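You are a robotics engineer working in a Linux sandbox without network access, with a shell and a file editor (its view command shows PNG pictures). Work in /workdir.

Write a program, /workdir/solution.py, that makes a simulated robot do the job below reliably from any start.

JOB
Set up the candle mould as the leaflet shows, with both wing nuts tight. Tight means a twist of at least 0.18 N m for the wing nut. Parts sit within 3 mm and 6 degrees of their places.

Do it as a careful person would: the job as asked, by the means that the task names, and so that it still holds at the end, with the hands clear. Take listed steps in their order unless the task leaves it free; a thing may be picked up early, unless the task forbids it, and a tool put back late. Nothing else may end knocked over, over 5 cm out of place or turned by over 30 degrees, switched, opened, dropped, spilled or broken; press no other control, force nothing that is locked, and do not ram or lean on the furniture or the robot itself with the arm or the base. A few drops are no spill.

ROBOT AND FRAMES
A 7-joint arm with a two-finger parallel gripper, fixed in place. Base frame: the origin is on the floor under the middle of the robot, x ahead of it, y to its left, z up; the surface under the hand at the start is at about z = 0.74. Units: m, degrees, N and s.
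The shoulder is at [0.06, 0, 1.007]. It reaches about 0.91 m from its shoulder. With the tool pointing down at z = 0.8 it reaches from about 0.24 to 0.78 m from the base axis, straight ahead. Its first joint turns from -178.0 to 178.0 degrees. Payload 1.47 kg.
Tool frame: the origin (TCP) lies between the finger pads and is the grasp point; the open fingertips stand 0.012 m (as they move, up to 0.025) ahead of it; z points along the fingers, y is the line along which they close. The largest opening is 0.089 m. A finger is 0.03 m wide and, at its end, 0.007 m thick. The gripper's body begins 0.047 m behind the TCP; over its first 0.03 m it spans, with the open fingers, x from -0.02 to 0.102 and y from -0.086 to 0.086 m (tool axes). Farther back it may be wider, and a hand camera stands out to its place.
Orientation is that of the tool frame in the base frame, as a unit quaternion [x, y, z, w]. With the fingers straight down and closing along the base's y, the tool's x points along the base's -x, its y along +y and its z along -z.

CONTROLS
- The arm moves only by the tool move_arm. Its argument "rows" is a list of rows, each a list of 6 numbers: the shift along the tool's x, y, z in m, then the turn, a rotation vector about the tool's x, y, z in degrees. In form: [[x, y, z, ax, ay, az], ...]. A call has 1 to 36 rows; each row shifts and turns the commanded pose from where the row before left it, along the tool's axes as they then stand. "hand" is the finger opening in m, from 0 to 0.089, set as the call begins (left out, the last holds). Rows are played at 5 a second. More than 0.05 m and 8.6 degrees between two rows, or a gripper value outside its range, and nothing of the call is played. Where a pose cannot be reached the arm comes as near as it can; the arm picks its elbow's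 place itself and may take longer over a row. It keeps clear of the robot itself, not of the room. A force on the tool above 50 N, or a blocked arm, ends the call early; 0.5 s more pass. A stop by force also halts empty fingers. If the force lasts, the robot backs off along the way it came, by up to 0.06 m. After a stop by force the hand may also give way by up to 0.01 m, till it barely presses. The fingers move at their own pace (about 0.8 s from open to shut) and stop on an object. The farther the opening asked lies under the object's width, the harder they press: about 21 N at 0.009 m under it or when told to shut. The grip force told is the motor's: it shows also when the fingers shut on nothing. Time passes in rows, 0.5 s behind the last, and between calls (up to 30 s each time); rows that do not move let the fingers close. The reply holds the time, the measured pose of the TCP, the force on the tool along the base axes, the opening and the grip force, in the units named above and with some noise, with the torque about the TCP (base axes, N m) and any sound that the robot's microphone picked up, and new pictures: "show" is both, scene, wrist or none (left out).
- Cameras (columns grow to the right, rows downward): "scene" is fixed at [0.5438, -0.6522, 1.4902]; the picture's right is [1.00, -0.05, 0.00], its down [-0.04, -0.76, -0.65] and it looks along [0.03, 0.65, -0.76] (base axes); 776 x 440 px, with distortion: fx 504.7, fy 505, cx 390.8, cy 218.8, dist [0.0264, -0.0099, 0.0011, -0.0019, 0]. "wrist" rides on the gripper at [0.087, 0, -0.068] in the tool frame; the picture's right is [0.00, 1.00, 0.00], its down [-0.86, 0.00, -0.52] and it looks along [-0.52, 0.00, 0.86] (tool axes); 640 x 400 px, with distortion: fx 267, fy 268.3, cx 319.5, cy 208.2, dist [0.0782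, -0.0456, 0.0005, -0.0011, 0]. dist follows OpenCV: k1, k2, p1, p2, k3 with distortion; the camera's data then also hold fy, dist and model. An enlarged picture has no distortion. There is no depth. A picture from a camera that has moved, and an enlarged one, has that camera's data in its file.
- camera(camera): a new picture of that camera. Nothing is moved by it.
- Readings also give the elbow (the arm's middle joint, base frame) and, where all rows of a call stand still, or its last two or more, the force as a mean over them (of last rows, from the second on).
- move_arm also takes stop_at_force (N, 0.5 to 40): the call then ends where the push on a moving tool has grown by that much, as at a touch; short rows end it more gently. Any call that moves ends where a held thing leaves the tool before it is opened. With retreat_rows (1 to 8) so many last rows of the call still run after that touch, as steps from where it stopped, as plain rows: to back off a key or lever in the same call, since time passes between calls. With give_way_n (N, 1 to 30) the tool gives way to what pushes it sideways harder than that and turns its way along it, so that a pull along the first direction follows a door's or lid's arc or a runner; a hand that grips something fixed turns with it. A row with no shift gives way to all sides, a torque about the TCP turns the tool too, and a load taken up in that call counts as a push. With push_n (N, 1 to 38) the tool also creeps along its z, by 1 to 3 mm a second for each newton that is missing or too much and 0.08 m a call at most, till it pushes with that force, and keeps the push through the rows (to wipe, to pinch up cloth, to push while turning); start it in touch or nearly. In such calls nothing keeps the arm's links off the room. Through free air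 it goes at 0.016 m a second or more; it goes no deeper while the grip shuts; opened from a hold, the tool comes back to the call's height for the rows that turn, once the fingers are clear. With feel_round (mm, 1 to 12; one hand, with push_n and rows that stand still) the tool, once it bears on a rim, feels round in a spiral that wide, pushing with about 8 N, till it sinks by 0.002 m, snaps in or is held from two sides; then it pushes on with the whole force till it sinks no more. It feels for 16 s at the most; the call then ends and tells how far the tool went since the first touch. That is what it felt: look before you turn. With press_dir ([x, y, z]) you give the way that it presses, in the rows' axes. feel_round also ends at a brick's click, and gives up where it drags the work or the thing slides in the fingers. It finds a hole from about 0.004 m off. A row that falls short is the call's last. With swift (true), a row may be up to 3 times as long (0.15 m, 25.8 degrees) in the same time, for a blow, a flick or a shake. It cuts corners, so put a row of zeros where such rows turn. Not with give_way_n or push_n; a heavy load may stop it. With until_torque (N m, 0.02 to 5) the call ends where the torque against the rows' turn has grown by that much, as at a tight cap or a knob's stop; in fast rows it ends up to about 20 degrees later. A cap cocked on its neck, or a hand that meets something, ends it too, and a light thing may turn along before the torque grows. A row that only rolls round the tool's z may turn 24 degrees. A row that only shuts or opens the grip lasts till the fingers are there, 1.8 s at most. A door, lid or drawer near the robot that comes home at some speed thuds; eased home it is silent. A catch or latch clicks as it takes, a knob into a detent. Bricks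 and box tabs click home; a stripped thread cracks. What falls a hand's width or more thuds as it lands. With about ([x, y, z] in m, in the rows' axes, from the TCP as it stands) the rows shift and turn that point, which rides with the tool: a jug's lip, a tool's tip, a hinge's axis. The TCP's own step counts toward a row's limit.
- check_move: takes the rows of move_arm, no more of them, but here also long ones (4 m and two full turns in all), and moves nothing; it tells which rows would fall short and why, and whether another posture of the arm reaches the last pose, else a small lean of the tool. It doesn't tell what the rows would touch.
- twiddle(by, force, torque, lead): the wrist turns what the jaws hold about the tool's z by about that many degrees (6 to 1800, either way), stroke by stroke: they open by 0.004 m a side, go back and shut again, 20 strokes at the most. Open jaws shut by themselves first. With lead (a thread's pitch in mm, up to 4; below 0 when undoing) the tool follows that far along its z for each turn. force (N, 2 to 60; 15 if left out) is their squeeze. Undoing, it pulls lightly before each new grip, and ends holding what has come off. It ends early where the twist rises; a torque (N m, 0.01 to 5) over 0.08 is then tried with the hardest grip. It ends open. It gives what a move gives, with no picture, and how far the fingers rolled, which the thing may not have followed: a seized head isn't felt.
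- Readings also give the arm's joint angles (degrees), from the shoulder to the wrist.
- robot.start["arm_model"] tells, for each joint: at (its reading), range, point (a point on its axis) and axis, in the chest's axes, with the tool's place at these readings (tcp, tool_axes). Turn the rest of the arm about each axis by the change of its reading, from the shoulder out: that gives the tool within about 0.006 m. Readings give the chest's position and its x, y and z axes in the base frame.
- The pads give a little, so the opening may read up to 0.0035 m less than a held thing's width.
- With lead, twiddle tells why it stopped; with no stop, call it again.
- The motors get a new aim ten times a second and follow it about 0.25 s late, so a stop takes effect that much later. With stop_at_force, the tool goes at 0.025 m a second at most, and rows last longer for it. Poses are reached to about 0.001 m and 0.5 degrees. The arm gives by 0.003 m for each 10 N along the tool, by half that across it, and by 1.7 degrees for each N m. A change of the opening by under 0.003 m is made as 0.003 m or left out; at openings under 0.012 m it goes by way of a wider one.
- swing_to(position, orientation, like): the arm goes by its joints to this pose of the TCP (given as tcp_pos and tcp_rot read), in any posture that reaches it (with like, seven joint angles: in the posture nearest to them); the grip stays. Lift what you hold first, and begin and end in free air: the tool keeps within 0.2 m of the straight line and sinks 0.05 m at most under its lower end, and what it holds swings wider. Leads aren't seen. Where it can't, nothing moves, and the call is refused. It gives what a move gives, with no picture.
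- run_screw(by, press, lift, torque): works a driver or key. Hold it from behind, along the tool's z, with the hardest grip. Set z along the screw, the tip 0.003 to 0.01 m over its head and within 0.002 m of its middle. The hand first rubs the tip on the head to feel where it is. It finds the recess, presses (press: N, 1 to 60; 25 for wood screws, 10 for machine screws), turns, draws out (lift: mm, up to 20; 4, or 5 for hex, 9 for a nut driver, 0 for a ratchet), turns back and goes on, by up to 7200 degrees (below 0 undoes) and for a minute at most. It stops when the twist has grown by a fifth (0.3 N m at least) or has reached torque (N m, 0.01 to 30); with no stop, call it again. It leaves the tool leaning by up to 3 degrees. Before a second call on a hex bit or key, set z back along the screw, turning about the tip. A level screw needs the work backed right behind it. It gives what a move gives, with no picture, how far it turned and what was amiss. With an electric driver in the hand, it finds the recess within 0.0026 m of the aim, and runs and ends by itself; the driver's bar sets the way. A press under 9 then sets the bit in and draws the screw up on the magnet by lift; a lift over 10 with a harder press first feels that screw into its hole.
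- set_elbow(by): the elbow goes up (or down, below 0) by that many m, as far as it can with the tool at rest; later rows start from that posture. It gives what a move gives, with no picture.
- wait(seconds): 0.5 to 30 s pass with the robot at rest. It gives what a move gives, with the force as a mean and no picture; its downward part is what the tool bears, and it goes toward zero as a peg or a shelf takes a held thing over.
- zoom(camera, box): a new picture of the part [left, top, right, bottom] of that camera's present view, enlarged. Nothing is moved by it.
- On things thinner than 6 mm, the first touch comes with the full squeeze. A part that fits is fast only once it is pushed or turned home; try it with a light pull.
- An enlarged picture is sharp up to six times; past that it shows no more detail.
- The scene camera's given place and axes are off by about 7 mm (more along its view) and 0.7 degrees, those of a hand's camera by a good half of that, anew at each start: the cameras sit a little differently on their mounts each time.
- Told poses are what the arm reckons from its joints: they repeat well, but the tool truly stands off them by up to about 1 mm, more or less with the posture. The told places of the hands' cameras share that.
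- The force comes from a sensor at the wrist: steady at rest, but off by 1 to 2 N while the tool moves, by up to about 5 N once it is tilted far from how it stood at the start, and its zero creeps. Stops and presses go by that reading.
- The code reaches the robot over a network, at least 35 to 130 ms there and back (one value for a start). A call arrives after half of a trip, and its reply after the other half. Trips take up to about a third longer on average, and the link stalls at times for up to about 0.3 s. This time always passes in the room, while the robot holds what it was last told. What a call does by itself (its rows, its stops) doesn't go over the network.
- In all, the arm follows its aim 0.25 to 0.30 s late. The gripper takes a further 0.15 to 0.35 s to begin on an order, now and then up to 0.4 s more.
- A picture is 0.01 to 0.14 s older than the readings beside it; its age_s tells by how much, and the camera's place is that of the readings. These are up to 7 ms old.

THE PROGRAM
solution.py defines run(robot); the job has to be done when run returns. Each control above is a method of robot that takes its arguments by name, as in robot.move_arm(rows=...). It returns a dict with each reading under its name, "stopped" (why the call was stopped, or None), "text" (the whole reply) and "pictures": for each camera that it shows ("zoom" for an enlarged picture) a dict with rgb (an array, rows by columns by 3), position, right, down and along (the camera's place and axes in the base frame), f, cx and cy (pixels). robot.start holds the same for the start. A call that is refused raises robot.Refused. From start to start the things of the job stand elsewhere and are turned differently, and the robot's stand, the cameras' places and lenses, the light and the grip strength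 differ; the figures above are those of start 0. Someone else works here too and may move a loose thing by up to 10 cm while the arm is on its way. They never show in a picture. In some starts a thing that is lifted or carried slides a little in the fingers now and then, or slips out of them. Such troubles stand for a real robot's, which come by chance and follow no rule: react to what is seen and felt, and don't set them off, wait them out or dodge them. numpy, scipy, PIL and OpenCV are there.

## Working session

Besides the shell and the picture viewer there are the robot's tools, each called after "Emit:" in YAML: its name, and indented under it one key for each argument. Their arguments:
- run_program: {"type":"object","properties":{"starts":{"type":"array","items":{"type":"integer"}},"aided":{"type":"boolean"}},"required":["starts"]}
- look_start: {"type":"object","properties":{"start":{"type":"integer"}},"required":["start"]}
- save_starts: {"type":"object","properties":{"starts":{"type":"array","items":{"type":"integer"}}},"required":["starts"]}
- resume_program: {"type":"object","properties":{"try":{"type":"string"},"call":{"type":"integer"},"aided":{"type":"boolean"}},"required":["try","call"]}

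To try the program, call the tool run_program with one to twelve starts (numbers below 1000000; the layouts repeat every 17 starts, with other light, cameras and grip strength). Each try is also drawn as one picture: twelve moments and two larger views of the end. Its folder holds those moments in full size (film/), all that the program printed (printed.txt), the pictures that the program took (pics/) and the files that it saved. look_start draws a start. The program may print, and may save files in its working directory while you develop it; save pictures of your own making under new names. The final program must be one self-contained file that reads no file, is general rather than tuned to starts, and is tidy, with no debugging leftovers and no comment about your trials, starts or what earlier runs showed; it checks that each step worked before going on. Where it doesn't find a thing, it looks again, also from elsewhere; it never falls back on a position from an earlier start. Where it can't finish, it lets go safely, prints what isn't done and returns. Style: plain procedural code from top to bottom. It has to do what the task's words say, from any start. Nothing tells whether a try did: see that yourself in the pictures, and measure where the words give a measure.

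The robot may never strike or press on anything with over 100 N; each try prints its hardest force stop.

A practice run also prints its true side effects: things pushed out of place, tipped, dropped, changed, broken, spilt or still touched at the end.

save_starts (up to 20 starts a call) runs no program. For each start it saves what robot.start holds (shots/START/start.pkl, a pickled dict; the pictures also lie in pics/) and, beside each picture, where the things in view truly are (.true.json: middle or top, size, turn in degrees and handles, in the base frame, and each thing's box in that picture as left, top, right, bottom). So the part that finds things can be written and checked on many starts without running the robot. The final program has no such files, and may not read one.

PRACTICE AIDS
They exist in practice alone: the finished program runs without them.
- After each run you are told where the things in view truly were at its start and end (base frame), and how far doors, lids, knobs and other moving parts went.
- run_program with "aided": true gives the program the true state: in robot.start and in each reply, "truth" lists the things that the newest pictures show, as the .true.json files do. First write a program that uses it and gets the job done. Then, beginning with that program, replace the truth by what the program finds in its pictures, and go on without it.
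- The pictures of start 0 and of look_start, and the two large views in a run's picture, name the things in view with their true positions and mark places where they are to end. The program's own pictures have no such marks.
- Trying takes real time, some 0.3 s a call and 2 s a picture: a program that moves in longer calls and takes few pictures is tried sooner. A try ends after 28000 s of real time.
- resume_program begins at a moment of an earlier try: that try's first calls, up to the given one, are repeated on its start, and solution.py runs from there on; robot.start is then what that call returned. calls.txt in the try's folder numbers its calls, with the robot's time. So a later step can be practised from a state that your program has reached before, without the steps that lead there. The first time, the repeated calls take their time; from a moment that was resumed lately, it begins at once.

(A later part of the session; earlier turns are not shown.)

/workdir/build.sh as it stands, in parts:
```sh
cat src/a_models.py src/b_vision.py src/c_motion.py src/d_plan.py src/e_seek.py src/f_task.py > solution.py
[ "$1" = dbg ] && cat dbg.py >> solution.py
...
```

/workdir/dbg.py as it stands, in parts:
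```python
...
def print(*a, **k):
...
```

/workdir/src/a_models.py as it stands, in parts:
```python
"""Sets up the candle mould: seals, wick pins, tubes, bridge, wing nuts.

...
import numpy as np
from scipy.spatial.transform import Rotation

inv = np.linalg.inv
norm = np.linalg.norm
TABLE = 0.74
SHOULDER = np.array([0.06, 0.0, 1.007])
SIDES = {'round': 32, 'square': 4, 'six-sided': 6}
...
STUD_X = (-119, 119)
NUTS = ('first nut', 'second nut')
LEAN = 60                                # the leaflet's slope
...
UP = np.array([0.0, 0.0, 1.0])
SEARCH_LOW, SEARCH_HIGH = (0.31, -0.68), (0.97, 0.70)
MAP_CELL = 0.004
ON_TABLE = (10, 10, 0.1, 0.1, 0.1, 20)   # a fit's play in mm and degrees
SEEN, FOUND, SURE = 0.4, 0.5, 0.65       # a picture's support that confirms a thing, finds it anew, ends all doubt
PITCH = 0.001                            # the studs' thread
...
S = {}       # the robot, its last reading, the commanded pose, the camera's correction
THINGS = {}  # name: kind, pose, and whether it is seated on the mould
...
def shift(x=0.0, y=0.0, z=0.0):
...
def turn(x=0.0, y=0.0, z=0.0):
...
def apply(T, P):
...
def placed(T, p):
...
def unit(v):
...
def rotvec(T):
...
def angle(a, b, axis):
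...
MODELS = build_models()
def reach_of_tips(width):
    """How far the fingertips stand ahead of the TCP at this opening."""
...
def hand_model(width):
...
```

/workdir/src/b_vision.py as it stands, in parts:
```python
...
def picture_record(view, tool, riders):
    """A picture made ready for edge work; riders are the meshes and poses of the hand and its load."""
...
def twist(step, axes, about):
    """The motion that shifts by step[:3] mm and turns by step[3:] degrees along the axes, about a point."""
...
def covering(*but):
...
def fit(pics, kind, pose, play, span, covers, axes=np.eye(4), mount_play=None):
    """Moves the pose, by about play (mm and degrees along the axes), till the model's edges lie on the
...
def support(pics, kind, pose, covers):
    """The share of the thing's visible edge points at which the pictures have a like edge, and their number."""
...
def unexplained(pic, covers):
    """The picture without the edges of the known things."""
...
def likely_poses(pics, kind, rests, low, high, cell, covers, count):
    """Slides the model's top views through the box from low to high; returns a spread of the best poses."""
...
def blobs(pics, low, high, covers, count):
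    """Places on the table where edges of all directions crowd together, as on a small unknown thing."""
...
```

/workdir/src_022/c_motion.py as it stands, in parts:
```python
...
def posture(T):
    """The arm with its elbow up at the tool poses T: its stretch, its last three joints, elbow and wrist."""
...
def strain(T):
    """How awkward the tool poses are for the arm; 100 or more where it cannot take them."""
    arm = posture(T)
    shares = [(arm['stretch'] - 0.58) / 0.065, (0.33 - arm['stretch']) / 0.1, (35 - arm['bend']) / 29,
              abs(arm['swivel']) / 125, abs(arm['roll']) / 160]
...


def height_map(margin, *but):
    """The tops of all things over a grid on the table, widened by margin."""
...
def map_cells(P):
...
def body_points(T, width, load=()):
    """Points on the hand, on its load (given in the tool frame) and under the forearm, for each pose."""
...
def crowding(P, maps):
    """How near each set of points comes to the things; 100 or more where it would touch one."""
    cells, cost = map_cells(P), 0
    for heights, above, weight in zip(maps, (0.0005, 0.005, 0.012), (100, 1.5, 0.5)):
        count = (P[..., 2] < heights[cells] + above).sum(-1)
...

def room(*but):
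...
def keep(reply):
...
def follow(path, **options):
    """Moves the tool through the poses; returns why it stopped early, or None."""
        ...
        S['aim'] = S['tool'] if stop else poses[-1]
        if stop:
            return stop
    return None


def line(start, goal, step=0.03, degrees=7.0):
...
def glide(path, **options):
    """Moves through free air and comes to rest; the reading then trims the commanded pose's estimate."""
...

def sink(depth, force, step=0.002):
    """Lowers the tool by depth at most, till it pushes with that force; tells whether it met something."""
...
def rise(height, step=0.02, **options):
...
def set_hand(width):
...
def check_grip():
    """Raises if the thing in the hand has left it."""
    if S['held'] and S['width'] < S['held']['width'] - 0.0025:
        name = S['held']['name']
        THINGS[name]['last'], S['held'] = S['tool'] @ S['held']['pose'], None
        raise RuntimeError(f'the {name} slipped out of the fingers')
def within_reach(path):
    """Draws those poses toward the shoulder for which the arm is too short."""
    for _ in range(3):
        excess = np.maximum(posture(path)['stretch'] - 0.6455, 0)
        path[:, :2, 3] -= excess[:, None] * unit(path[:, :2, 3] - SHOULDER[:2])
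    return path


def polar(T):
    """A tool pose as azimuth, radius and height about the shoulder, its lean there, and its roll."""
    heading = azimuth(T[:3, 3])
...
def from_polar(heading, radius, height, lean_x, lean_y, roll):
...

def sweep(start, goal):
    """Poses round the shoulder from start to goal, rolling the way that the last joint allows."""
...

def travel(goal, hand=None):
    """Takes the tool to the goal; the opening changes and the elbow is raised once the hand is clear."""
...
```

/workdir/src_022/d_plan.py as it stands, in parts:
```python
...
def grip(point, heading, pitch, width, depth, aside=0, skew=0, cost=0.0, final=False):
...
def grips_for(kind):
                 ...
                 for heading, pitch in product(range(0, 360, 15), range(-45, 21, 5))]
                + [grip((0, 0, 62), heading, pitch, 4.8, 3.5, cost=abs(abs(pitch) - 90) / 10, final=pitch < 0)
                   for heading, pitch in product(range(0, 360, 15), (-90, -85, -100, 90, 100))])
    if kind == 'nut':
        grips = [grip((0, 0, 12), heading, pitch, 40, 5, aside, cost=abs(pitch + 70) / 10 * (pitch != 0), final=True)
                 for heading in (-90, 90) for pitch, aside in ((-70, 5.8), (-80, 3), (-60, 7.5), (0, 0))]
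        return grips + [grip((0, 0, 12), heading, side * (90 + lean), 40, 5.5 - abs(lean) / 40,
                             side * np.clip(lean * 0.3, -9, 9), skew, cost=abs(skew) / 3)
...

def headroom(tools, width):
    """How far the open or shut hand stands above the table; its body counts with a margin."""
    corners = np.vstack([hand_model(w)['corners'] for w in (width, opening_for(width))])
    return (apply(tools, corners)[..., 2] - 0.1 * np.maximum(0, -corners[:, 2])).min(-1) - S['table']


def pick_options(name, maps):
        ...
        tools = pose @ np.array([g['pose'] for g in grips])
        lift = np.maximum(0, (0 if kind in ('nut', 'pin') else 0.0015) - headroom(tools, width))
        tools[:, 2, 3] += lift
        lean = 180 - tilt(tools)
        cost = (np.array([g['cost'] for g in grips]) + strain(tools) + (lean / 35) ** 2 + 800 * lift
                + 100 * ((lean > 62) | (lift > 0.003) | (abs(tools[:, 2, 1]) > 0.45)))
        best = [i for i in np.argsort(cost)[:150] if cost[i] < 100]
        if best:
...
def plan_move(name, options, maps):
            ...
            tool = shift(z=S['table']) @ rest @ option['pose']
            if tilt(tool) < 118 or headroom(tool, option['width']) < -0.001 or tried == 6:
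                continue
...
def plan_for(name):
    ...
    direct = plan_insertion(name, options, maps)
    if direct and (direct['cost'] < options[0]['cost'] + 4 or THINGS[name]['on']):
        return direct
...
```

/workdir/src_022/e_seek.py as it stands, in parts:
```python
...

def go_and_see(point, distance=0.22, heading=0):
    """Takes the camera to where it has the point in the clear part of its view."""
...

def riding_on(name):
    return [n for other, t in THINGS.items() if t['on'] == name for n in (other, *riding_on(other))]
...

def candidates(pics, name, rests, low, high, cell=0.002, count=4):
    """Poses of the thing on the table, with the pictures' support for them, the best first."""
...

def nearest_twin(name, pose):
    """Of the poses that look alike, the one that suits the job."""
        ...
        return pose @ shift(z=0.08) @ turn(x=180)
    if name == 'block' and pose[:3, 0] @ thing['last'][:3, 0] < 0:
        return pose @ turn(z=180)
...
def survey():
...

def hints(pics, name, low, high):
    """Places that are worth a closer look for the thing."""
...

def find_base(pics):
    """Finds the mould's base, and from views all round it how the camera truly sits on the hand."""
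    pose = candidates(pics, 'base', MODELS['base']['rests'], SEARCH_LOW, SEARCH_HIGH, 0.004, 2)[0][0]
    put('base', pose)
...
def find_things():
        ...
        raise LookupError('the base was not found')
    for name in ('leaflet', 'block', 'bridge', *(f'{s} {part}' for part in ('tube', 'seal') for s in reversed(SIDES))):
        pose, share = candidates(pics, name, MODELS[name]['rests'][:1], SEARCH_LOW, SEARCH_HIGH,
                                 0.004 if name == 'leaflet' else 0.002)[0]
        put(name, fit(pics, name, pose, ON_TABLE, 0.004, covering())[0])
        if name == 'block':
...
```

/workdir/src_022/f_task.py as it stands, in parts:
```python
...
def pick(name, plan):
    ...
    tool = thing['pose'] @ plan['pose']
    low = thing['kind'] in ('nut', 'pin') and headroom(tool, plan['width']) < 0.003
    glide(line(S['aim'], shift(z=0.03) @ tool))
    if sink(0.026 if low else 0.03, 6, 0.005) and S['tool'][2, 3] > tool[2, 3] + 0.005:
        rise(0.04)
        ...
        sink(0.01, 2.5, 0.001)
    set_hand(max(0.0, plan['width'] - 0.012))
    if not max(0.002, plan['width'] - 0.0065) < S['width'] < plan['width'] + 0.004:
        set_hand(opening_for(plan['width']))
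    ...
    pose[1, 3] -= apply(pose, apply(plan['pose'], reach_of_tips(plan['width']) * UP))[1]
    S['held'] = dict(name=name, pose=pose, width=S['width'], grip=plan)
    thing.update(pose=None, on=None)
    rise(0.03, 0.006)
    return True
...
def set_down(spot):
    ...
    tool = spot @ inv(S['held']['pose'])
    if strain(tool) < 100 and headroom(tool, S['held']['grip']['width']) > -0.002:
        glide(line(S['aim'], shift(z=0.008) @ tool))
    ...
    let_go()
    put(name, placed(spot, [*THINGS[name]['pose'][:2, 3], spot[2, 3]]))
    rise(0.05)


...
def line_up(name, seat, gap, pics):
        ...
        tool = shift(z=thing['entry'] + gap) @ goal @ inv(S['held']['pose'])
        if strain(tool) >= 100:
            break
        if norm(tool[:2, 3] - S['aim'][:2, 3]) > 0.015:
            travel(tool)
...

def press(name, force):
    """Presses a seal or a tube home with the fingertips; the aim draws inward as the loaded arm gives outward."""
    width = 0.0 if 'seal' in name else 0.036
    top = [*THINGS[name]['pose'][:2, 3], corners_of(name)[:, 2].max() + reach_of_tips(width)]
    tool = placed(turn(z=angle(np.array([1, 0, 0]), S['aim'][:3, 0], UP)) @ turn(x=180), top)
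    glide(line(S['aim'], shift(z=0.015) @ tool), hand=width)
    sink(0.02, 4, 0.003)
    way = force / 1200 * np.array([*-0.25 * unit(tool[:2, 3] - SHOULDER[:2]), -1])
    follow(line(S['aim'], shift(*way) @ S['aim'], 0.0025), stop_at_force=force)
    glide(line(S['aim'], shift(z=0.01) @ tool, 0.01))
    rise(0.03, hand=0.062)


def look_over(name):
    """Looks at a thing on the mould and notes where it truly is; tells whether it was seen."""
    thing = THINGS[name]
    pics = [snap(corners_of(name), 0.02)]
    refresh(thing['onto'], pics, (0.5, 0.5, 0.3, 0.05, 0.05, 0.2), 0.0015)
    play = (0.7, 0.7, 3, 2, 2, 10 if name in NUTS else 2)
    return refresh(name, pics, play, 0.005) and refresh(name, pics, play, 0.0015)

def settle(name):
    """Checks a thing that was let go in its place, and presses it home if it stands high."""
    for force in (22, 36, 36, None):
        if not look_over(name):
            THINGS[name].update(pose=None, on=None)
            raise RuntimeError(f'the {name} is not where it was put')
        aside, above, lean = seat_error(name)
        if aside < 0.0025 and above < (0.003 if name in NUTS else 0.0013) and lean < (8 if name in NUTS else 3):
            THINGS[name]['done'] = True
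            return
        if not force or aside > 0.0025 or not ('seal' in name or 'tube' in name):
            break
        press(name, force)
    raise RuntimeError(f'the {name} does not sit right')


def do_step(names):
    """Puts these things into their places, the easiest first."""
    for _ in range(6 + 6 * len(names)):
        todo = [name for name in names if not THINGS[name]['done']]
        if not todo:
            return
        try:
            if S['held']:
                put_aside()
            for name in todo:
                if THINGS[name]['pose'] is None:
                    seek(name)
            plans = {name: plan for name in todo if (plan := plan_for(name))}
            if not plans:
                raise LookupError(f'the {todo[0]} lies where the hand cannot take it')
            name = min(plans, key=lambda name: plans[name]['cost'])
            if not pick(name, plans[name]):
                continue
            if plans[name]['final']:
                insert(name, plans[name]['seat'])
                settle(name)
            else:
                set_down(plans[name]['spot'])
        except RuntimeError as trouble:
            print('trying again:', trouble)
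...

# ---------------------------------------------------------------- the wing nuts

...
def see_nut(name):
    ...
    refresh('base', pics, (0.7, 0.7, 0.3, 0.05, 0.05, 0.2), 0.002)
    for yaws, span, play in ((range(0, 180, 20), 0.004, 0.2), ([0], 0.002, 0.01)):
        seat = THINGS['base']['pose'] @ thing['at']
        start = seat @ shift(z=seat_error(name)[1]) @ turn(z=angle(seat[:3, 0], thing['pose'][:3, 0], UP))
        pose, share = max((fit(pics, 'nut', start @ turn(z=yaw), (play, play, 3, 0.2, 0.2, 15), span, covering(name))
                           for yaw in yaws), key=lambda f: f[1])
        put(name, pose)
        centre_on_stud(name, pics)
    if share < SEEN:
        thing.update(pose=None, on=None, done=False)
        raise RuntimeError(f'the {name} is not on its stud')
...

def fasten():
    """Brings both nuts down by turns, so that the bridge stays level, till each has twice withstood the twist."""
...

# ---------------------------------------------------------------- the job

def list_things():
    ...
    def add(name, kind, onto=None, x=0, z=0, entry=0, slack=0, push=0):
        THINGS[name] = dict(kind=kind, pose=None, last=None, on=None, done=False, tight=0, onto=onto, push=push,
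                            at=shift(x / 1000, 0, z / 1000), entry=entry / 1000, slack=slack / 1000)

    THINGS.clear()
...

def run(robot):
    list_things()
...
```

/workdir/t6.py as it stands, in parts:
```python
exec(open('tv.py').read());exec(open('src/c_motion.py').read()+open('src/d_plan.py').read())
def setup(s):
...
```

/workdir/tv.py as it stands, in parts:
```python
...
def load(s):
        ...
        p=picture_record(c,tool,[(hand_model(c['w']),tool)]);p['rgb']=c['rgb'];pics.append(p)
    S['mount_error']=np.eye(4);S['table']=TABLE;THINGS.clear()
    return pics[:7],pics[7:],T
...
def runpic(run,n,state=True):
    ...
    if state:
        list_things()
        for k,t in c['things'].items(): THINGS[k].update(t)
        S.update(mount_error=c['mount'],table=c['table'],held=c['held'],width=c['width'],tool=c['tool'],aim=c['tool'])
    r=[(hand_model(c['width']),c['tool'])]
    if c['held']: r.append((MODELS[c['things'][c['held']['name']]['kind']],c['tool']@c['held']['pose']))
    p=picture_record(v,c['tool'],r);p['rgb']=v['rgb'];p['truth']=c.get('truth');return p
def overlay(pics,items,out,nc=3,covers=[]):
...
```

```bash
cd /workdir && cat > slides.py <<'EOF'
import sys,re,glob
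for f in sorted(sum([glob.glob(f'runs/{a}*/log.txt') for a in sys.argv[1:]],[])):
    cur=''
    for l in open(f):
        m=re.search(r'> (insert|set_down|pick) (.*?)( T| \{)',l)
        if m and m.group(1)=='pick': cur=m.group(2)
        m=re.search(r'measure_load (\w+) = (\w+) \w+ share ([\d.]+).*vs plan \[(.*?)\] \[(.*?)\]',l)
        if m:
            d=[float(x) for x in m.group(4).split()];r=[float(x) for x in m.group(5).split()]
            if max(map(abs,d))>2.0 or max(map(abs,r))>3.5 or float(m.group(3))<0.55: print(f[5:17],cur,m.group(1),m.group(2),m.group(3),d,r)
EOF
python slides.py 018 022; grep -h "press\|look_over" runs/022*/log.txt | cut -c1-110 | awk '{$1="";$2="";print}' | head -60
```

```text
018_start0/l six-sided seal pic25 True 0.83 [-0.4, 0.2, 2.2] [-0.1, -0.5, -0.2]
022_start120 six-sided seal pic25 True 0.79 [-2.2, -0.2, 1.9] [0.2, -0.9, -0.0]
022_start120 six-sided seal pic26 True 0.80 [-2.6, -0.3, 2.4] [0.3, -1.1, 0.0]
022_start120 second nut pic82 True 0.83 [-0.3, -0.4, 2.3] [-1.7, 0.8, -0.3]
022_start121 six-sided seal pic24 True 0.78 [-1.2, -0.1, 2.2] [0.1, -0.7, 0.1]
022_start121 square tube pic49 True 0.76 [0.0, -0.5, 3.5] [0.2, 1.8, 0.1]
022_start121 square tube pic50 True 0.92 [-0.4, 0.1, 3.0] [0.2, -0.2, 0.0]
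022_start122 six-sided seal pic22 True 0.65 [-1.2, -0.4, 2.2] [0.1, -0.5, -0.0]
022_start123 round seal pic22 True 0.83 [1.2, 0.2, 0.3] [-0.5, -0.5, 4.5]
022_start123 six-sided seal pic25 True 0.88 [-1.0, 0.5, 2.2] [-0.1, -0.3, 0.1]
  < look_over round seal = True [0.0012 0.0024 5.3138]
  > press round seal 22
  < look_over round seal = True [0.0006 0.0004 0.1290]
  < look_over square seal = True [0.0007 0.0008 0.5571]
  < look_over six-sided seal = True [0.0006 0.0029 2.0959]
  > press six-sided seal 22
  < look_over six-sided seal = True [0.0004 0.0004 0.2060]
  < look_over six-sided pin = True [0.0002 0.0005 0.2574]
  < look_over square pin = True [0.0002 0.0001 0.6395]
  < look_over round pin = True [0.0002 0.0003 0.2479]
  < look_over six-sided tube = True [0.0003 -0.0003 0.1778]
  < look_over square tube = True [0.0005 -0.0011 0.3497]
  < look_over round tube = True [0.0000 -0.0002 0.1555]
  < look_over bridge = True [0.0007 -0.0001 0.5706]
  < look_over first nut = True [0.0003 -0.0000 0.8670]
  < look_over square seal = True [0.0012 0.0044 1.1972]
  > press square seal 22
  < look_over square seal = True [0.0004 0.0006 0.2753]
  < look_over six-sided seal = True [0.0010 0.0024 4.5076]
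  > press six-sided seal 22
  < look_over six-sided seal = True [0.0003 0.0003 0.1165]
  < look_over round seal = True [0.0010 0.0023 4.6870]
  > press round seal 22
  < look_over round seal = True [0.0006 0.0004 0.1624]
  < look_over six-sided pin = True [0.0001 0.0001 0.3278]
  < look_over square pin = True [0.0002 0.0003 0.4485]
  < look_over round pin = True [0.0003 0.0002 0.1608]
  < look_over square tube = True [0.0005 -0.0009 0.1614]
  < look_over six-sided tube = True [0.0006 -0.0006 0.1784]
  < look_over round tube = True [0.0000 -0.0003 0.1064]
  < look_over bridge = True [0.0007 -0.0003 0.6256]
  < look_over first nut = True [0.0000 0.0003 1.2341]
  < look_over second nut = True [0.0001 -0.0002 0.4218]
  < look_over square seal = True [0.0009 0.0047 0.0608]
  > press square seal 22
  < look_over square seal = True [0.0003 0.0002 0.1611]
  < look_over six-sided seal = True [0.0005 0.0036 0.5900]
  > press six-sided seal 22
  < look_over six-sided seal = True [0.0004 0.0004 0.2602]
  < look_over square seal = True [0.0009 0.0042 0.6884]
  > press square seal 22
  < look_over square seal = True [0.0007 0.0007 0.3234]
  < look_over round seal = True [0.0006 0.0005 0.1346]
  < look_over six-sided seal = True [0.0005 0.0010 1.4626]
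  < look_over round pin = True [0.0002 0.0005 0.2379]
  < look_over square pin = True [0.0003 0.0003 0.3432]
  < look_over six-sided pin = True [0.0004 0.0008 0.6712]
  < look_over round tube = True [0.0001 -0.0003 0.2531]
  < look_over square tube = True [0.0004 -0.0009 0.2252]
  < look_over six-sided tube = True [0.0003 -0.0009 0.6757]
  < look_over bridge = True [0.0005 -0.0000 0.3879]
  < look_over second nut = True [0.0000 0.0001 1.0835]
```

```bash
cd /workdir && python - <<'EOF'
p='src/c_motion.py'; s=open(p).read()
s=s.replace("(35 - arm['bend']) / 29,","(35 - arm['bend']) / 23,")
s=s.replace("zip(maps, (0.0005, 0.005, 0.012)","zip(maps, (-0.0007, 0.005, 0.012)")
s=s.replace('''    if stop:
        raise RuntimeError('the arm was stopped on its way: ' + stop)
    error''','''    if stop:
        if 'out of reach' in stop:
            unwind()
        raise RuntimeError('the arm was stopped on its way: ' + stop)
    error''')
s=s.replace('''def sink(depth''','''def swing_home():
    keep(S['robot'].swing_to(position=HOME[:3, 3].tolist(), orientation=[1, 0, 0, 0], like=[0, 0, 0, 100, 0, 78, 0]))
    S['aim'] = S['tool']


def unwind():
    """Lifts the hand clear, rolling it off its joint's end, and gives the arm its plain posture again."""
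    roll = S['reply']['joint angles'][6]
    high = placed(S['aim'] @ turn(z=-roll / 4 * (abs(roll) > 165)), [*S['aim'][:2, 3], HOME[2, 3]])
    follow(within_reach(np.array(line(S['aim'], high))))
    swing_home()


def sink(depth''')
s=s.replace('''    if S['held'] and S['width'] < S['held']['width'] - 0.0025:
        name = S['held']['name']
''','''    if S['held'] and S['width'] < squeeze_for(S['held']['grip']['width']) + 0.0012:
        name = S['held']['name']
''')
a=s.index('def sweep')
s=s[:a]+'''def sweep(a, b, lane=()):
    """Tool poses round the shoulder from one polar pose to another, by way of the lane's corners."""
    corners = np.array([a[:2], *lane, b[:2]])
    legs = norm(np.diff(corners, axis=0) * [np.radians(corners[:, 1].max()), 1], axis=1)
    along, change = np.cumsum([0, *legs + 1e-6]), b - a
    spin = norm([*change[3:5], abs(change[5]) + abs(change[0])])
    t = np.linspace(0, 1, 1 + int(np.ceil(max(along[-1] / 0.035, spin / 7.5))))
    poses = a + t[:, None] * change
    poses[:, :2] = np.column_stack([np.interp(t * along[-1], along, c) for c in corners.T])
    return within_reach(np.array([from_polar(*pose) for pose in poses]))


def track(goal, load, heights):
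    """The way to the goal as seen from above: it rolls the way that the last joint allows,
    and takes a load round other things rather than over them."""
    a, ends = polar(S['aim']), [polar(goal) + [0, 0, 0, 0, 0, winding] for winding in (0, 360, -360)]
    b = min(ends, key=lambda b: ((abs(np.diff(posture(sweep(a, b))['roll'])) > 180).sum(), abs(b[5] - a[5])))
    if not load:
        return sweep(a, b)
    paths = [sweep(a, b)] + [sweep(a, b, [(heading, radius), (b[0], radius)])
                             for heading in np.linspace(a[0], b[0], 3) for radius in np.arange(0.33, 0.8, 0.04)]
    over = [(heights[map_cells(apply(path[1:], load[0]))] > 0).mean(1) ** 0.5 for path in paths]
    return paths[np.argmin([norm(np.diff(path[:, :3, 3], axis=0), axis=1) @ (1 + 8 * share) + 0.003 * strain(path).sum()
                            for path, share in zip(paths, over)])]


def route(goal, width):
    """The way up, and the way on over all things and down to the goal. A load is lifted no sooner than need be."""
    held, start = S['held'], S['aim']
    load = [apply(held['pose'], MODELS[THINGS[held['name']]['kind']]['coarse'])] if held else []
    heights = height_map(0.024)
    path = track(goal, load, heights)
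    straight = path[:, 2, 3].copy()
    path[:, 2, 3] = straight.min()
    for _ in range(3):
        P = body_points(within_reach(path), width, load)
        lack = (np.maximum(heights[map_cells(P)], S['table']) + 0.02 - P[..., 2]).max(1)
        path[:, 2, 3] = np.minimum(path[:, 2, 3] + np.maximum(lack, 0), max(1.15, start[2, 3]))
    level = maximum_filter1d(path[:, 2, 3], 3)
    if held:
        level[[0, -1]] = np.maximum(level[[0, -1]], straight[[0, -1]])
        path[:, 2, 3] = np.minimum(np.maximum.accumulate(level), np.maximum.accumulate(level[::-1])[::-1])
    else:
        path[:, 2, 3] = np.maximum(straight, level.max())
    poses = [placed(start, [*start[:2, 3], path[0, 2, 3]]), *path[1:-1], placed(goal, [*goal[:2, 3], path[-1, 2, 3]]), goal]
    onward = [T for a, b in zip(poses, poses[1:]) if abs(a - b).max() > 1e-6 for T in line(a, b, 0.04, 8.2)]
    return within_reach(np.array(line(start, poses[0]))), within_reach(np.array(onward or [goal]))


'''+s[s.index('def travel'):]
open(p,'w').write(s)

p='src/a_models.py'; s=open(p).read()
s=s.replace("from scipy.spatial","from scipy.ndimage import maximum_filter1d\nfrom scipy.spatial")
s=s.replace("SEARCH_LOW, SEARCH_HIGH = (0.31, -0.68), (0.97, 0.70)","HOME = np.array([[1, 0, 0, 0.5], [0, -1, 0, 0], [0, 0, -1, 1.05], [0, 0, 0, 1.0]])\nTABLE_TOP = np.array([[0.31, -0.68, TABLE], [0.97, 0.70, TABLE]])")
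s=s.replace("NUTS = (","STEPS = ('seal', 'pin', 'tube', 'bridge', 'nut')\nNUTS = (")
s=s.replace("SEEN, FOUND, SURE =","ANYHOW = (10, 10, 10, 10, 10, 20)\nVIEWS = ((0, 10), (80, 45), (-80, 45))   # headings and leans from which a lost thing is looked for\nSEEN, FOUND, SURE =")
open(p,'w').write(s)

p='src/d_plan.py'; s=open(p).read()
s=s.replace('''                + [grip((0, 0, 62), heading, pitch, 4.8, 3.5, cost=abs(abs(pitch) - 90) / 10, final=pitch < 0)
                   for heading, pitch in product(range(0, 360, 15), (-90, -85, -100, 90, 100))])''',
'''                + [grip((0, 0, z), heading, side * pitch, 4.8, 3.5, cost=abs(pitch - 90) / 12 + abs(z - 62) / 25,
                        final=side < 0 and z > 50)
                   for z, heading, side, pitch in product((35, 62, 80), range(0, 360, 15), (-1, 1),
                                                          (50, 60, 70, 80, 85, 90, 100, 115))])''')
s=s.replace('''        grips = [grip((0, 0, 12), heading, pitch, 40, 5, aside, cost=abs(pitch + 70) / 10 * (pitch != 0), final=True)
                 for heading in (-90, 90) for pitch, aside in ((-70, 5.8), (-80, 3), (-60, 7.5), (0, 0))]
''','''        grips = [grip((0, 0, 12), heading, pitch, 40, 5 + abs(skew) / 10, aside, skew,
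                      cost=abs(pitch + 70) / 10 * (pitch != 0) + abs(skew) / 8, final=True)
                 for heading, skew in product((-90, 90), (0, -8, 8, -13, 13))
                 for pitch, aside in ((-70, 5.8), (-80, 5), (-60, 7.5), (0, 0))]
''')
s=s.replace('''def headroom(tools, width):
    """How far the open or shut hand stands above the table; its body counts with a margin."""
    corners = np.vstack([hand_model(w)['corners'] for w in (width, opening_for(width))])
    return (apply(tools, corners)[..., 2] - 0.1 * np.maximum(0, -corners[:, 2])).min(-1) - S['table']
''','''def squeeze_for(width):
    return max(0.0, width - 0.012)


def lowest(tools, width):
    """The height of the open or shut hand's lowest point; its body counts with a margin."""
    corners = np.vstack([hand_model(w)['corners'] for w in (width, opening_for(width))])
    return (apply(tools, corners)[..., 2] - 0.1 * np.maximum(0, -corners[:, 2])).min(-1)


def floor_of(name):
    return max(S['table'], corners_of(name)[:, 2].min() - 0.0005)
''')
s=s.replace('''(0 if kind in ('nut', 'pin') else 0.0015) - headroom(tools, width))''','''floor_of(name) + (0 if kind in ('nut', 'pin') else 0.0015) - lowest(tools, width))''')
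s=s.replace('''(lean / 35) ** 2 + 800 * lift
''','''(lean / 35) ** 2 + 800 * lift
                + THINGS[name]['misses'] * np.random.default_rng(THINGS[name]['misses']).random(len(grips))
''')
s=s.replace("headroom(tool, option['width']) < -0.001","lowest(tool, option['width']) < S['table'] - 0.001")
s=s.replace("or THINGS[name]['on']):","or THINGS[name]['on'] or THINGS[name]['moved']):")
open(p,'w').write(s)

p='src/e_seek.py'; s=open(p).read()
a=s.index('def go_and_see'); b=s.index('def riding_on')
s=s[:a]+'''def go_and_see(point, distance=0.22, heading=0, lean=20):
    """Takes the camera to where it has the point in the clear part of its view, as near to this view as it can."""
    choices = np.array(list(product((0, 0.05, 0.1), (0, -45, 45, -90, 90), (0, -15, 15, -30, 30))))
    tools = np.array([viewpoint(point, distance + more, heading + aside, lean + dip) for more, aside, dip in choices])
    cost = strain(tools) + crowding(body_points(tools, S['width']), room()) + abs(choices) @ [15, 0.015, 0.05]
    travel(tools[np.argmin(cost)])


'''+s[b:]
a=s.index('def candidates'); b=s.index('def nearest_twin')
s=s[:a]+'''def candidates(pics, name, box, rests=None, cell=0.002, count=4):
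    """Poses of the thing in the box, the best first, each with the support of the edges that no other thing explains.
    It lies on the table in one of the rests or, without them, in any way and at any height."""
    kind, covers = THINGS[name]['kind'], covering(name, *riding_on(name))
    pics, fits = [unexplained(pic, covers) for pic in pics], []
    if rests:
        poses = likely_poses(pics, kind, rests, *[[x, y, S['table']] for x, y, _ in box], cell, covers, count)
    else:
        poses = likely_poses(pics, kind, MODELS[kind]['leans'], *box, cell,
                             covering(*THINGS.keys() - {'leaflet'}), count)
    for pose in poses:
        pose, share = fit(pics, kind, pose, ON_TABLE if rests else ANYHOW, 2.5 * cell, covers)
        in_view = support(pics, kind, pose, covers)[1] / max(1, support(pics, kind, pose, [])[1])
        fits.append((pose, share * min(1, 1.4 * in_view)))
    return sorted(fits, key=lambda f: -f[1])


def best_poses(pics, name, box, cell, count):
    """Tries each way of lying on the table and, if none fits well and the box has a height, all other ways."""
    fits = [f for rest in MODELS[THINGS[name]['kind']]['rests'] for f in candidates(pics, name, box, [rest], cell, 3)]
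    if max(f[1] for f in fits) < SURE and box[1][2] > box[0][2] and MODELS[THINGS[name]['kind']]['leans']:
        fits += candidates(pics, name, box, None, cell, count)
    return sorted(fits, key=lambda f: -f[1])


def inspect(name, point):
    """Looks closely and from several sides for the thing round a point; notes it if it is there."""
    kind, pics = THINGS[name]['kind'], []
    radius = MODELS[kind]['radius']
    point = np.array([*point[:2], max(point[2], S['table'] + min(radius, 0.04) - 0.012)])
    for view, hopeless, enough in zip(VIEWS, (0, 0.3, 0), (1, SURE, FOUND)):
        go_and_see(point, 0.17 + radius, *view)
        pics.append(snap(point, radius + 0.025))
        if len(pics) > 1:
            pose, share = best_poses(pics, name, point + [[-0.022], [0.022]], np.clip(radius / 20, 0.0013, 0.003), 16)[0]
            if share > enough:
                pose = fit(pics, kind, pose, (2, 2, 2, 2, 2, 3), 0.0015, covering(name, *riding_on(name)))[0]
                put(name, nearest_twin(name, pose))
                return True
            if share < hopeless:
                break
    return False


'''+s[b:]
s=s.replace('''    if name == 'block' and''','''    if name == 'bridge' and pose[2, 2] < 0:
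        return pose @ shift(z=0.014) @ turn(x=180)
    if name == 'block' and''')
a=s.index('def hints'); b=s.index('def find_base')
s=s[:a]+'''def hints(pics, name, box):
    """Places that are worth a closer look for the thing, the likeliest first."""
    m, places = MODELS[THINGS[name]['kind']], []
    if name not in NUTS or box is not TABLE_TOP:
        fits = best_poses(pics, name, box, np.clip(m['radius'] / 15, 0.002, 0.004), 12)
        places = [apply(pose, m['middle']) for pose, share in fits if share > 0.2][:8]
    apart = []
    for some in (places, blobs(pics, *box, covering(name, *riding_on(name)), 3)):
        for place in some:
            if len(apart) < (2 if some is places else 4) and all(norm(place - other) > 0.018 for other in apart):
                apart.append(place)
    return apart


def seek(name, pics=None):
    """Finds a thing that is not where it was: first round its last place, then on the whole table."""
    thing = THINGS[name]
    thing.update(pose=None, on=None, done=False, moved=False)
    for heading in (0, None, 40):
        if heading is None or thing['last'] is None:
            box, views, pics = TABLE_TOP, pics or survey(), None
        else:
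            point = np.array([*apply(thing['last'], MODELS[thing['kind']]['middle'])[:2], S['table'] + 0.02])
            box, views = point + [[-0.14, -0.14, -0.016], [0.14, 0.14, 0.13]], []
            for aside, lean in VIEWS:
                go_and_see(point, 0.3, heading + aside, lean)
                views.append(snap(point, 0.16))
        if any(inspect(name, place) for place in hints(views, name, box)):
            return
    raise LookupError(f'the {name} was not found')


'''+s[b:]
s=s.replace("candidates(pics, 'base', MODELS['base']['rests'], SEARCH_LOW, SEARCH_HIGH, 0.004, 2)[0][0]","candidates(pics, 'base', TABLE_TOP, MODELS['base']['rests'], 0.004, 3)[0][0]")
s=s.replace('''        pose, share = candidates(pics, name, MODELS[name]['rests'][:1], SEARCH_LOW, SEARCH_HIGH,
                                 0.004 if name == 'leaflet' else 0.002)[0]
''','''        pose = candidates(pics, name, TABLE_TOP, MODELS[name]['rests'][:1], 0.004 if name == 'leaflet' else 0.002, 6)[0][0]
''')
s=s.replace('''    for _ in range(3):
        S['mount_error'], S['table'], THINGS['base']['pose'] = np.eye(4), TABLE, None
        pics = survey()
        if find_base(pics):
            break
    else:
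        raise LookupError('the base was not found')
''','''    list_things()
    S.update(mount_error=np.eye(4), table=TABLE)
    pics = survey()
    if not find_base(pics):
        raise RuntimeError('the base was not found')
''')
open(p,'w').write(s)

p='src/f_task.py'; s=open(p).read()
s=s.replace('''headroom(tool, plan['width']) < 0.003''','''lowest(tool, plan['width']) < floor_of(name) + 0.003''')
s=s.replace('''    set_hand(max(0.0, plan['width'] - 0.012))
''','''    set_hand(squeeze_for(plan['width']))
''')
s=s.replace('''    if sink(0.026 if low''','''    thing['misses'] += 1
    if sink(0.026 if low''')
s=s.replace('''pose=pose, width=S['width'], grip=plan)
    thing.update(pose=None, on=None)
''','''pose=pose, grip=plan, tries=0)
    thing.update(pose=None, on=None, misses=thing['misses'] - 1)
''')
s=s.replace("headroom(tool, S['held']['grip']['width']) > -0.002","lowest(tool, S['held']['grip']['width']) > S['table'] - 0.002")
s=s.replace('''    put(name, placed(spot, [*THINGS[name]['pose'][:2, 3], spot[2, 3]]))
''','''    put(name, placed(spot, [*THINGS[name]['pose'][:2, 3], spot[2, 3]]))
    THINGS[name]['moved'] = True
''')
s=s.replace('''        if strain(tool) >= 100:
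            break
''','''        final = np.array([goal @ inv(S['held']['pose'])])
        if strain(tool) + crowding(body_points(final, S['width']), [height_map(0.002)])[0] >= 100:
            break
''')
a=s.index('def press'); b=s.index('def look_over')
s=s[:a]+'''def press(name, force):
    """Presses a seal or a tube home with the fingertips; the aim draws inward as the loaded arm gives outward."""
    width, roll = 0.0 if 'seal' in name else 0.036, angle(np.array([1, 0, 0]), S['aim'][:3, 0], UP)
    top = [*THINGS[name]['pose'][:2, 3], corners_of(name)[:, 2].max() + reach_of_tips(width)]
    turns = np.arange(-180, 180, 10)
    tools = np.array([placed(turn(z=roll + more) @ turn(x=180), top) for more in turns])
    tool = tools[np.argmin(strain(tools) + abs(turns) / 60
                           + crowding(body_points(shift(z=-0.004) @ tools, width), room(name)))]
    if norm(rotvec(inv(S['aim']) @ tool)) > 12 or norm(S['aim'][:2, 3] - top[:2]) > 0.02:
        travel(shift(z=0.04) @ tool, hand=width)
    glide(line(S['aim'], shift(z=0.015) @ tool), hand=width)
    sink(0.02, 4, 0.003)
    way = force / 1200 * np.array([*-0.25 * unit(tool[:2, 3] - SHOULDER[:2]), -1])
    follow(line(S['aim'], shift(*way) @ S['aim'], 0.0025), stop_at_force=force)
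    glide(line(S['aim'], shift(z=0.01) @ tool, 0.01))
    rise(0.03, hand=0.036 if 'seal' in name else width)


'''+s[b:]
a=s.index('def settle'); b=s.index('# ---------------------------------------------------------------- the wing nuts')
s=s[:a]+'''def settle(name):
    """Checks a thing in its place, and presses it home if it stands high."""
    thing = THINGS[name]
    for force in (22, 36, 36, None):
        if not look_over(name):
            go_and_see(apply(thing['pose'], MODELS[thing['kind']]['middle']))
            if not look_over(name):
                thing.update(pose=None, on=None)
                raise RuntimeError(f'the {name} is not where it was put')
        aside, above, lean = seat_error(name)
        if aside < 0.0025 and above < (0.003 if name in NUTS else 0.0013) and lean < (8 if name in NUTS else 3):
            thing['done'] = True
            return
        if not (force and on_its_way_in(name) and ('seal' in name or 'tube' in name)):
            break
        press(name, force)
    thing['on'] = None
    raise RuntimeError(f'the {name} does not sit right')


def on_its_way_in(name):
    aside, above, lean = seat_error(name)
    return aside < 0.003 and above < THINGS[name]['entry'] + ('round' in name) * 0.001 - 0.0005 and lean < 12


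def deliver():
    """Takes the held thing to where its plan says; after two failures it is put aside, to be taken anew."""
    held = S['held']
    name, plan = held['name'], held['grip']
    held['tries'] += 1
    if held['tries'] > 2:
        put_aside()
    elif plan['final']:
        insert(name, plan['seat'])
        settle(name)
    else:
        set_down(plan['spot'])


def recover(name):
    """Finds a thing that fell. It may have fallen into its place, or have knocked a pin that stands free."""
    thing = THINGS[name]
    seek(name)
    if thing['onto'] and THINGS[thing['onto']]['pose'] is not None and on_its_way_in(name):
        thing['on'] = thing['onto']
    for shape in SIDES:
        THINGS[f'{shape} pin']['done'] &= bool(THINGS[f'{shape} tube']['on'])


def work_on(names):
    """Takes the easiest of these things and puts it into its place, or where it is easier to take."""
    for name in names:
        if THINGS[name]['on'] == THINGS[name]['onto']:
            go_and_see(apply(THINGS[name]['pose'], MODELS[THINGS[name]['kind']]['middle']))
            return settle(name)
    plans = {name: plan for name in names if (plan := plan_for(name))}
    if not plans:
        raise LookupError(f'the {names[0]} lies where the hand cannot take it')
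    name = min(plans, key=lambda name: plans[name]['cost'])
    if pick(name, plans[name]):
        deliver()


'''+s[b:]
s=s.replace('''    for yaws, span, play in ((range(0, 180, 20), 0.004, 0.2), ([0], 0.002, 0.01)):
        seat = THINGS['base']['pose'] @ thing['at']
        start = seat @ shift(z=seat_error(name)[1]) @ turn(z=angle(seat[:3, 0], thing['pose'][:3, 0], UP))
        pose, share = max((fit(pics, 'nut', start @ turn(z=yaw), (play, play, 3, 0.2, 0.2, 15), span, covering(name))
                           for yaw in yaws), key=lambda f: f[1])
        put(name, pose)
        centre_on_stud(name, pics)
    if share < SEEN:
''','''    seat, play = THINGS['base']['pose'] @ thing['at'], (0.2, 0.2, 3, 0.2, 0.2, 15)
    pose = max((fit(pics, 'nut', seat @ shift(z=z) @ turn(z=yaw), play, 0.003, covering(name))
                for z in (0, -0.003, -0.006) for yaw in range(0, 180, 20)), key=lambda f: f[1])[0]
    put(name, pose)
    centre_on_stud(name, pics)
    pose, share = fit(pics, 'nut', pose, play, 0.0015, covering(name))
    put(name, pose)
    if share < SEEN:
''')
a=s.index('def fasten'); b=s.index('# ---------------------------------------------------------------- the job')
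s=s[:a]+'''def fasten(names):
    """Turns the higher of the loose nuts further down, so that the bridge stays level."""
    name = max(names, key=lambda name: seat_error(name)[1] - THINGS[name]['tight'])
    roll, height = see_nut(name)
    strokes = int((height - 0.0005) / (PITCH / 2))
    if strokes > 0:
        run_down(name, roll, strokes)
    else:
        THINGS[name]['tight'] += tighten(name, roll) > 0.22
    put(name, shift(z=-max(strokes, 0.7) * PITCH / 2) @ THINGS[name]['pose'])


'''+s[b:]
s=s.replace('''        THINGS[name] = dict(kind=kind, pose=None, last=None, on=None, done=False, tight=0, onto=onto, push=push,
                            at=shift(x / 1000, 0, z / 1000), entry=entry / 1000, slack=slack / 1000)
''','''        THINGS[name] = dict(kind=kind, onto=onto, at=shift(x / 1000, 0, z / 1000), entry=entry / 1000,
                            slack=slack / 1000, push=push, pose=None, last=None, on=None, done=False,
                            moved=False, misses=0, tight=0)
''')
a=s.index('def run(robot)')
s=s[:a]+'''def what_is_left():
    """The parts that are not yet in their places, and the nuts that have not yet twice withstood the twist."""
    return ([name for step in STEPS for name in THINGS if step in name and not THINGS[name]['done']],
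            [name for name in NUTS if THINGS[name]['tight'] < 2])


def next_move():
    """Does the next piece of the job, in the leaflet's order."""
    unplaced, loose = what_is_left()
    lost = [name for name, thing in THINGS.items() if thing['pose'] is None]
    if S['held']:
        deliver()
    elif any(THINGS[name]['last'] is None for name in lost):
        find_things()
    elif lost:
        recover(lost[0])
    elif unplaced:
        work_on([name for name in unplaced if name.split()[-1] == unplaced[0].split()[-1]])
    else:
        fasten(loose)


def withdraw():
    """Leaves the hand empty, open and high above the table."""
    for _ in range(3):
        try:
            if S['held']:
                put_aside()
            travel(HOME, hand=0.06)
            return
        except (RuntimeError, S['robot'].Refused) as trouble:
            print('while withdrawing:', trouble)


def run(robot):
    list_things()
    S.update(robot=robot, held=None, table=TABLE, mount_error=np.eye(4))
    keep(robot.start)
    S['lens'] = picture_record(robot.start['pictures']['wrist'], S['tool'], [])
    swing_home()
    for _ in range(90):
        if not any(what_is_left()):
            break
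        try:
            next_move()
        except (RuntimeError, robot.Refused) as trouble:
            print('trying again:', trouble)
        except LookupError as trouble:
            print('giving up:', trouble)
            break
    withdraw()
    unplaced, loose = what_is_left()
    if unplaced or loose:
        print('not in place:', ', '.join(unplaced) or 'nothing', '- not tight:', ', '.join(loose) or 'nothing')
    else:
        print('the mould is set up and both nuts are tight')
'''
open(p,'w').write(s)
EOF
grep -n "headroom\|SEARCH_\|do_step" src/*.py
cat > t3.py <<'EOF'
exec(open('tv.py').read())
cal=pickle.load(open('cal.pkl','rb'))
def tn(k): return {'leaflet':'leaflet','block':'pin block','bridge':'wick bridge','nut':'wing nut'}.get(k,k.replace('tube','mould tube'))
for s in map(int,sys.argv[1:]):
    sv,bv,T=load(s);list_things();base,me=cal[s]
    t0=time.time();line=[]
    b=candidates(sv,'base',TABLE_TOP,MODELS['base']['rests'],0.004,3)[0];line.append(f"base {b[1]:.2f} {norm((b[0]-base)[:2,3])*1e3:.0f}")
    S['mount_error']=me;put('base',base)
    for name in ('leaflet', 'block', 'bridge', *(f'{s} {part}' for part in ('tube', 'seal') for s in reversed(SIDES))):
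        c=candidates(sv,name,TABLE_TOP,MODELS[name]['rests'][:1],0.004 if name=='leaflet' else 0.002,6)
        P,q=c[0];put(name,P);kind=name
        mid=apply(P,MODELS[kind]['middle']) if kind!='leaflet' else apply(P,np.array([0.096,0,0]))
        e=min(norm(mid[:2]-t['centre'][:2]) for t in T if t['name']==tn(kind))
        other=[x for x in c if norm(x[0][:3,3]-P[:3,3])>0.02]
        line.append(f"{name[:2]}{name[-2:]} {q:.2f}"+(f"({other[0][1]:.2f})" if other else '')+(f" {e*1e3:.0f}!!!" if e>0.004 else ''))
        if kind=='block':
            for i,sh in enumerate(SIDES): put(f'{sh} pin',P@shift(0.05*(i-1),0,0.004))
    h=hints(sv,'first nut',TABLE_TOP)
    line.append(str([int(1e3*min(norm(p[:2]-t['centre'][:2]) for t in T if t['name']=='wing nut')) for p in h]))
    print(s,round(time.time()-t0),' | '.join(line),flush=True)
EOF
(python t3.py 102 103 104 105 106 107 108 109 110 > o1.txt 2>&1 &  python t3.py 111 112 113 114 115 116 117 118 > o2.txt 2>&1; wait); cat o1.txt o2.txt
```

```text
102 13 base 0.53 5 | leet 0.94(0.73) | blck 0.80(0.30) | brge 0.85(0.49) | sibe 0.61(0.30) | sqbe 0.72(0.22) | robe 0.57(0.16) | sial 0.53(0.38) | sqal 0.59(0.26) | roal 0.64(0.10) | [4, 3, 846]
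103 13 base 0.72 0 | leet 0.95(0.32) | blck 0.84(0.26) | brge 0.90(0.55) | sibe 0.67(0.34) | sqbe 0.63(0.26) | robe 0.59(0.20) | sial 0.57(0.42) | sqal 0.63(0.29) | roal 0.65 | [4, 5, 777]
104 12 base 0.71 4 | leet 0.95(0.55) | blck 0.72(0.35) | brge 0.93(0.56) | sibe 0.69(0.39) | sqbe 0.66(0.32) | robe 0.66(0.23) | sial 0.67(0.46) | sqal 0.61(0.31) | roal 0.71 | [7, 2, 850]
105 13 base 0.65 0 | leet 0.96 | blck 0.83 | brge 0.89 | sibe 0.67(0.39) | sqbe 0.65(0.31) | robe 0.67(0.22) | sial 0.59(0.47) | sqal 0.58(0.34) | roal 0.68(0.21) | [3, 15, 16]
106 12 base 0.63 3 | leet 0.93(0.37) | blck 0.73(0.33) | brge 0.84(0.49) | sibe 0.47(0.36) | sqbe 0.65(0.24) | robe 0.61(0.36) | sial 0.58(0.38) | sqal 0.55(0.24) | roal 0.64(0.18) | [13, 5, 19]
107 12 base 0.31 5 | leet 0.94 | blck 0.88(0.44) | brge 0.87(0.52) | sibe 0.58(0.33) | sqbe 0.61(0.35) | robe 0.56(0.28) | sial 0.60(0.41) | sqal 0.56(0.28) | roal 0.61(0.18) | [4, 7, 27]
108 11 base 0.72 4 | leet 0.93(0.41) | blck 0.80(0.53) | brge 0.84(0.50) | sibe 0.58(0.28) | sqbe 0.62(0.29) | robe 0.56(0.31) | sial 0.58(0.41) | sqal 0.58(0.27) | roal 0.64 | [2, 5, 377]
109 12 base 0.34 1 | leet 0.90(0.43) | blck 0.75(0.22) | brge 0.74(0.30) | sibe 0.54(0.26) | sqbe 0.54(0.25) | robe 0.45(0.23) | sial 0.52(0.35) | sqal 0.55(0.27) | roal 0.59(0.18) | [5, 4, 625]
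110 8 base 0.60 6 | leet 0.95(0.23) | blck 0.81(0.62) | brge 0.90(0.60) | sibe 0.73(0.55) | sqbe 0.71(0.33) | robe 0.76(0.16) | sial 0.65(0.43) | sqal 0.60(0.31) | roal 0.67(0.15) | [8, 5, 307]
111 12 base 0.55 4 | leet 0.92(0.53) | blck 0.75(0.34) | brge 0.86(0.56) | sibe 0.61(0.32) | sqbe 0.72(0.26) | robe 0.53(0.25) | sial 0.58(0.39) | sqal 0.56(0.27) | roal 0.64(0.22) | [6, 12, 24]
112 11 base 0.60 5 | leet 0.94(0.51) | blck 0.85(0.30) | brge 0.91 | sibe 0.59(0.38) | sqbe 0.56(0.27) | robe 0.66(0.19) | sial 0.66(0.45) | sqal 0.57(0.30) | roal 0.70 | [3, 12, 22]
113 13 base 0.71 2 | leet 0.95(0.27) | blck 0.86(0.23) | brge 0.93(0.56) | sibe 0.59(0.34) | sqbe 0.64(0.26) | robe 0.63(0.39) | sial 0.64(0.45) | sqal 0.65(0.31) | roal 0.67(0.21) | [4, 7, 23]
114 13 base 0.65 6 | leet 0.93(0.34) | blck 0.72(0.35) | brge 0.92(0.60) | sibe 0.65(0.32) | sqbe 0.77(0.25) | robe 0.64(0.30) | sial 0.62(0.43) | sqal 0.64(0.30) | roal 0.68 | [8, 4, 656]
115 13 base 0.44 4 | leet 0.94(0.42) | blck 0.70(0.37) | brge 0.90(0.64) | sibe 0.54(0.32) | sqbe 0.54(0.29) | robe 0.58(0.18) | sial 0.57(0.35) | sqal 0.54(0.25) | roal 0.61(0.19) | [2, 7, 25]
116 12 base 0.72 1 | leet 0.94(0.36) | blck 0.67(0.28) | brge 0.87(0.54) | sibe 0.57(0.35) | sqbe 0.57(0.32) | robe 0.62(0.19) | sial 0.57(0.41) | sqal 0.64(0.29) | roal 0.65(0.31) | [5, 16, 953]
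117 11 base 0.60 1 | leet 0.94(0.53) | blck 0.79(0.22) | brge 0.86(0.53) | sibe 0.59(0.38) | sqbe 0.69(0.28) | robe 0.71(0.14) | sial 0.52(0.37) | sqal 0.53(0.25) | roal 0.61 | [4, 10, 26]
118 11 base 0.65 1 | leet 0.93 | blck 0.76(0.28) | brge 0.86(0.48) | sibe 0.54(0.30) | sqbe 0.71(0.24) | robe 0.55(0.19) | sial 0.57(0.39) | sqal 0.56(0.28) | roal 0.67 | [3, 9, 851]
```

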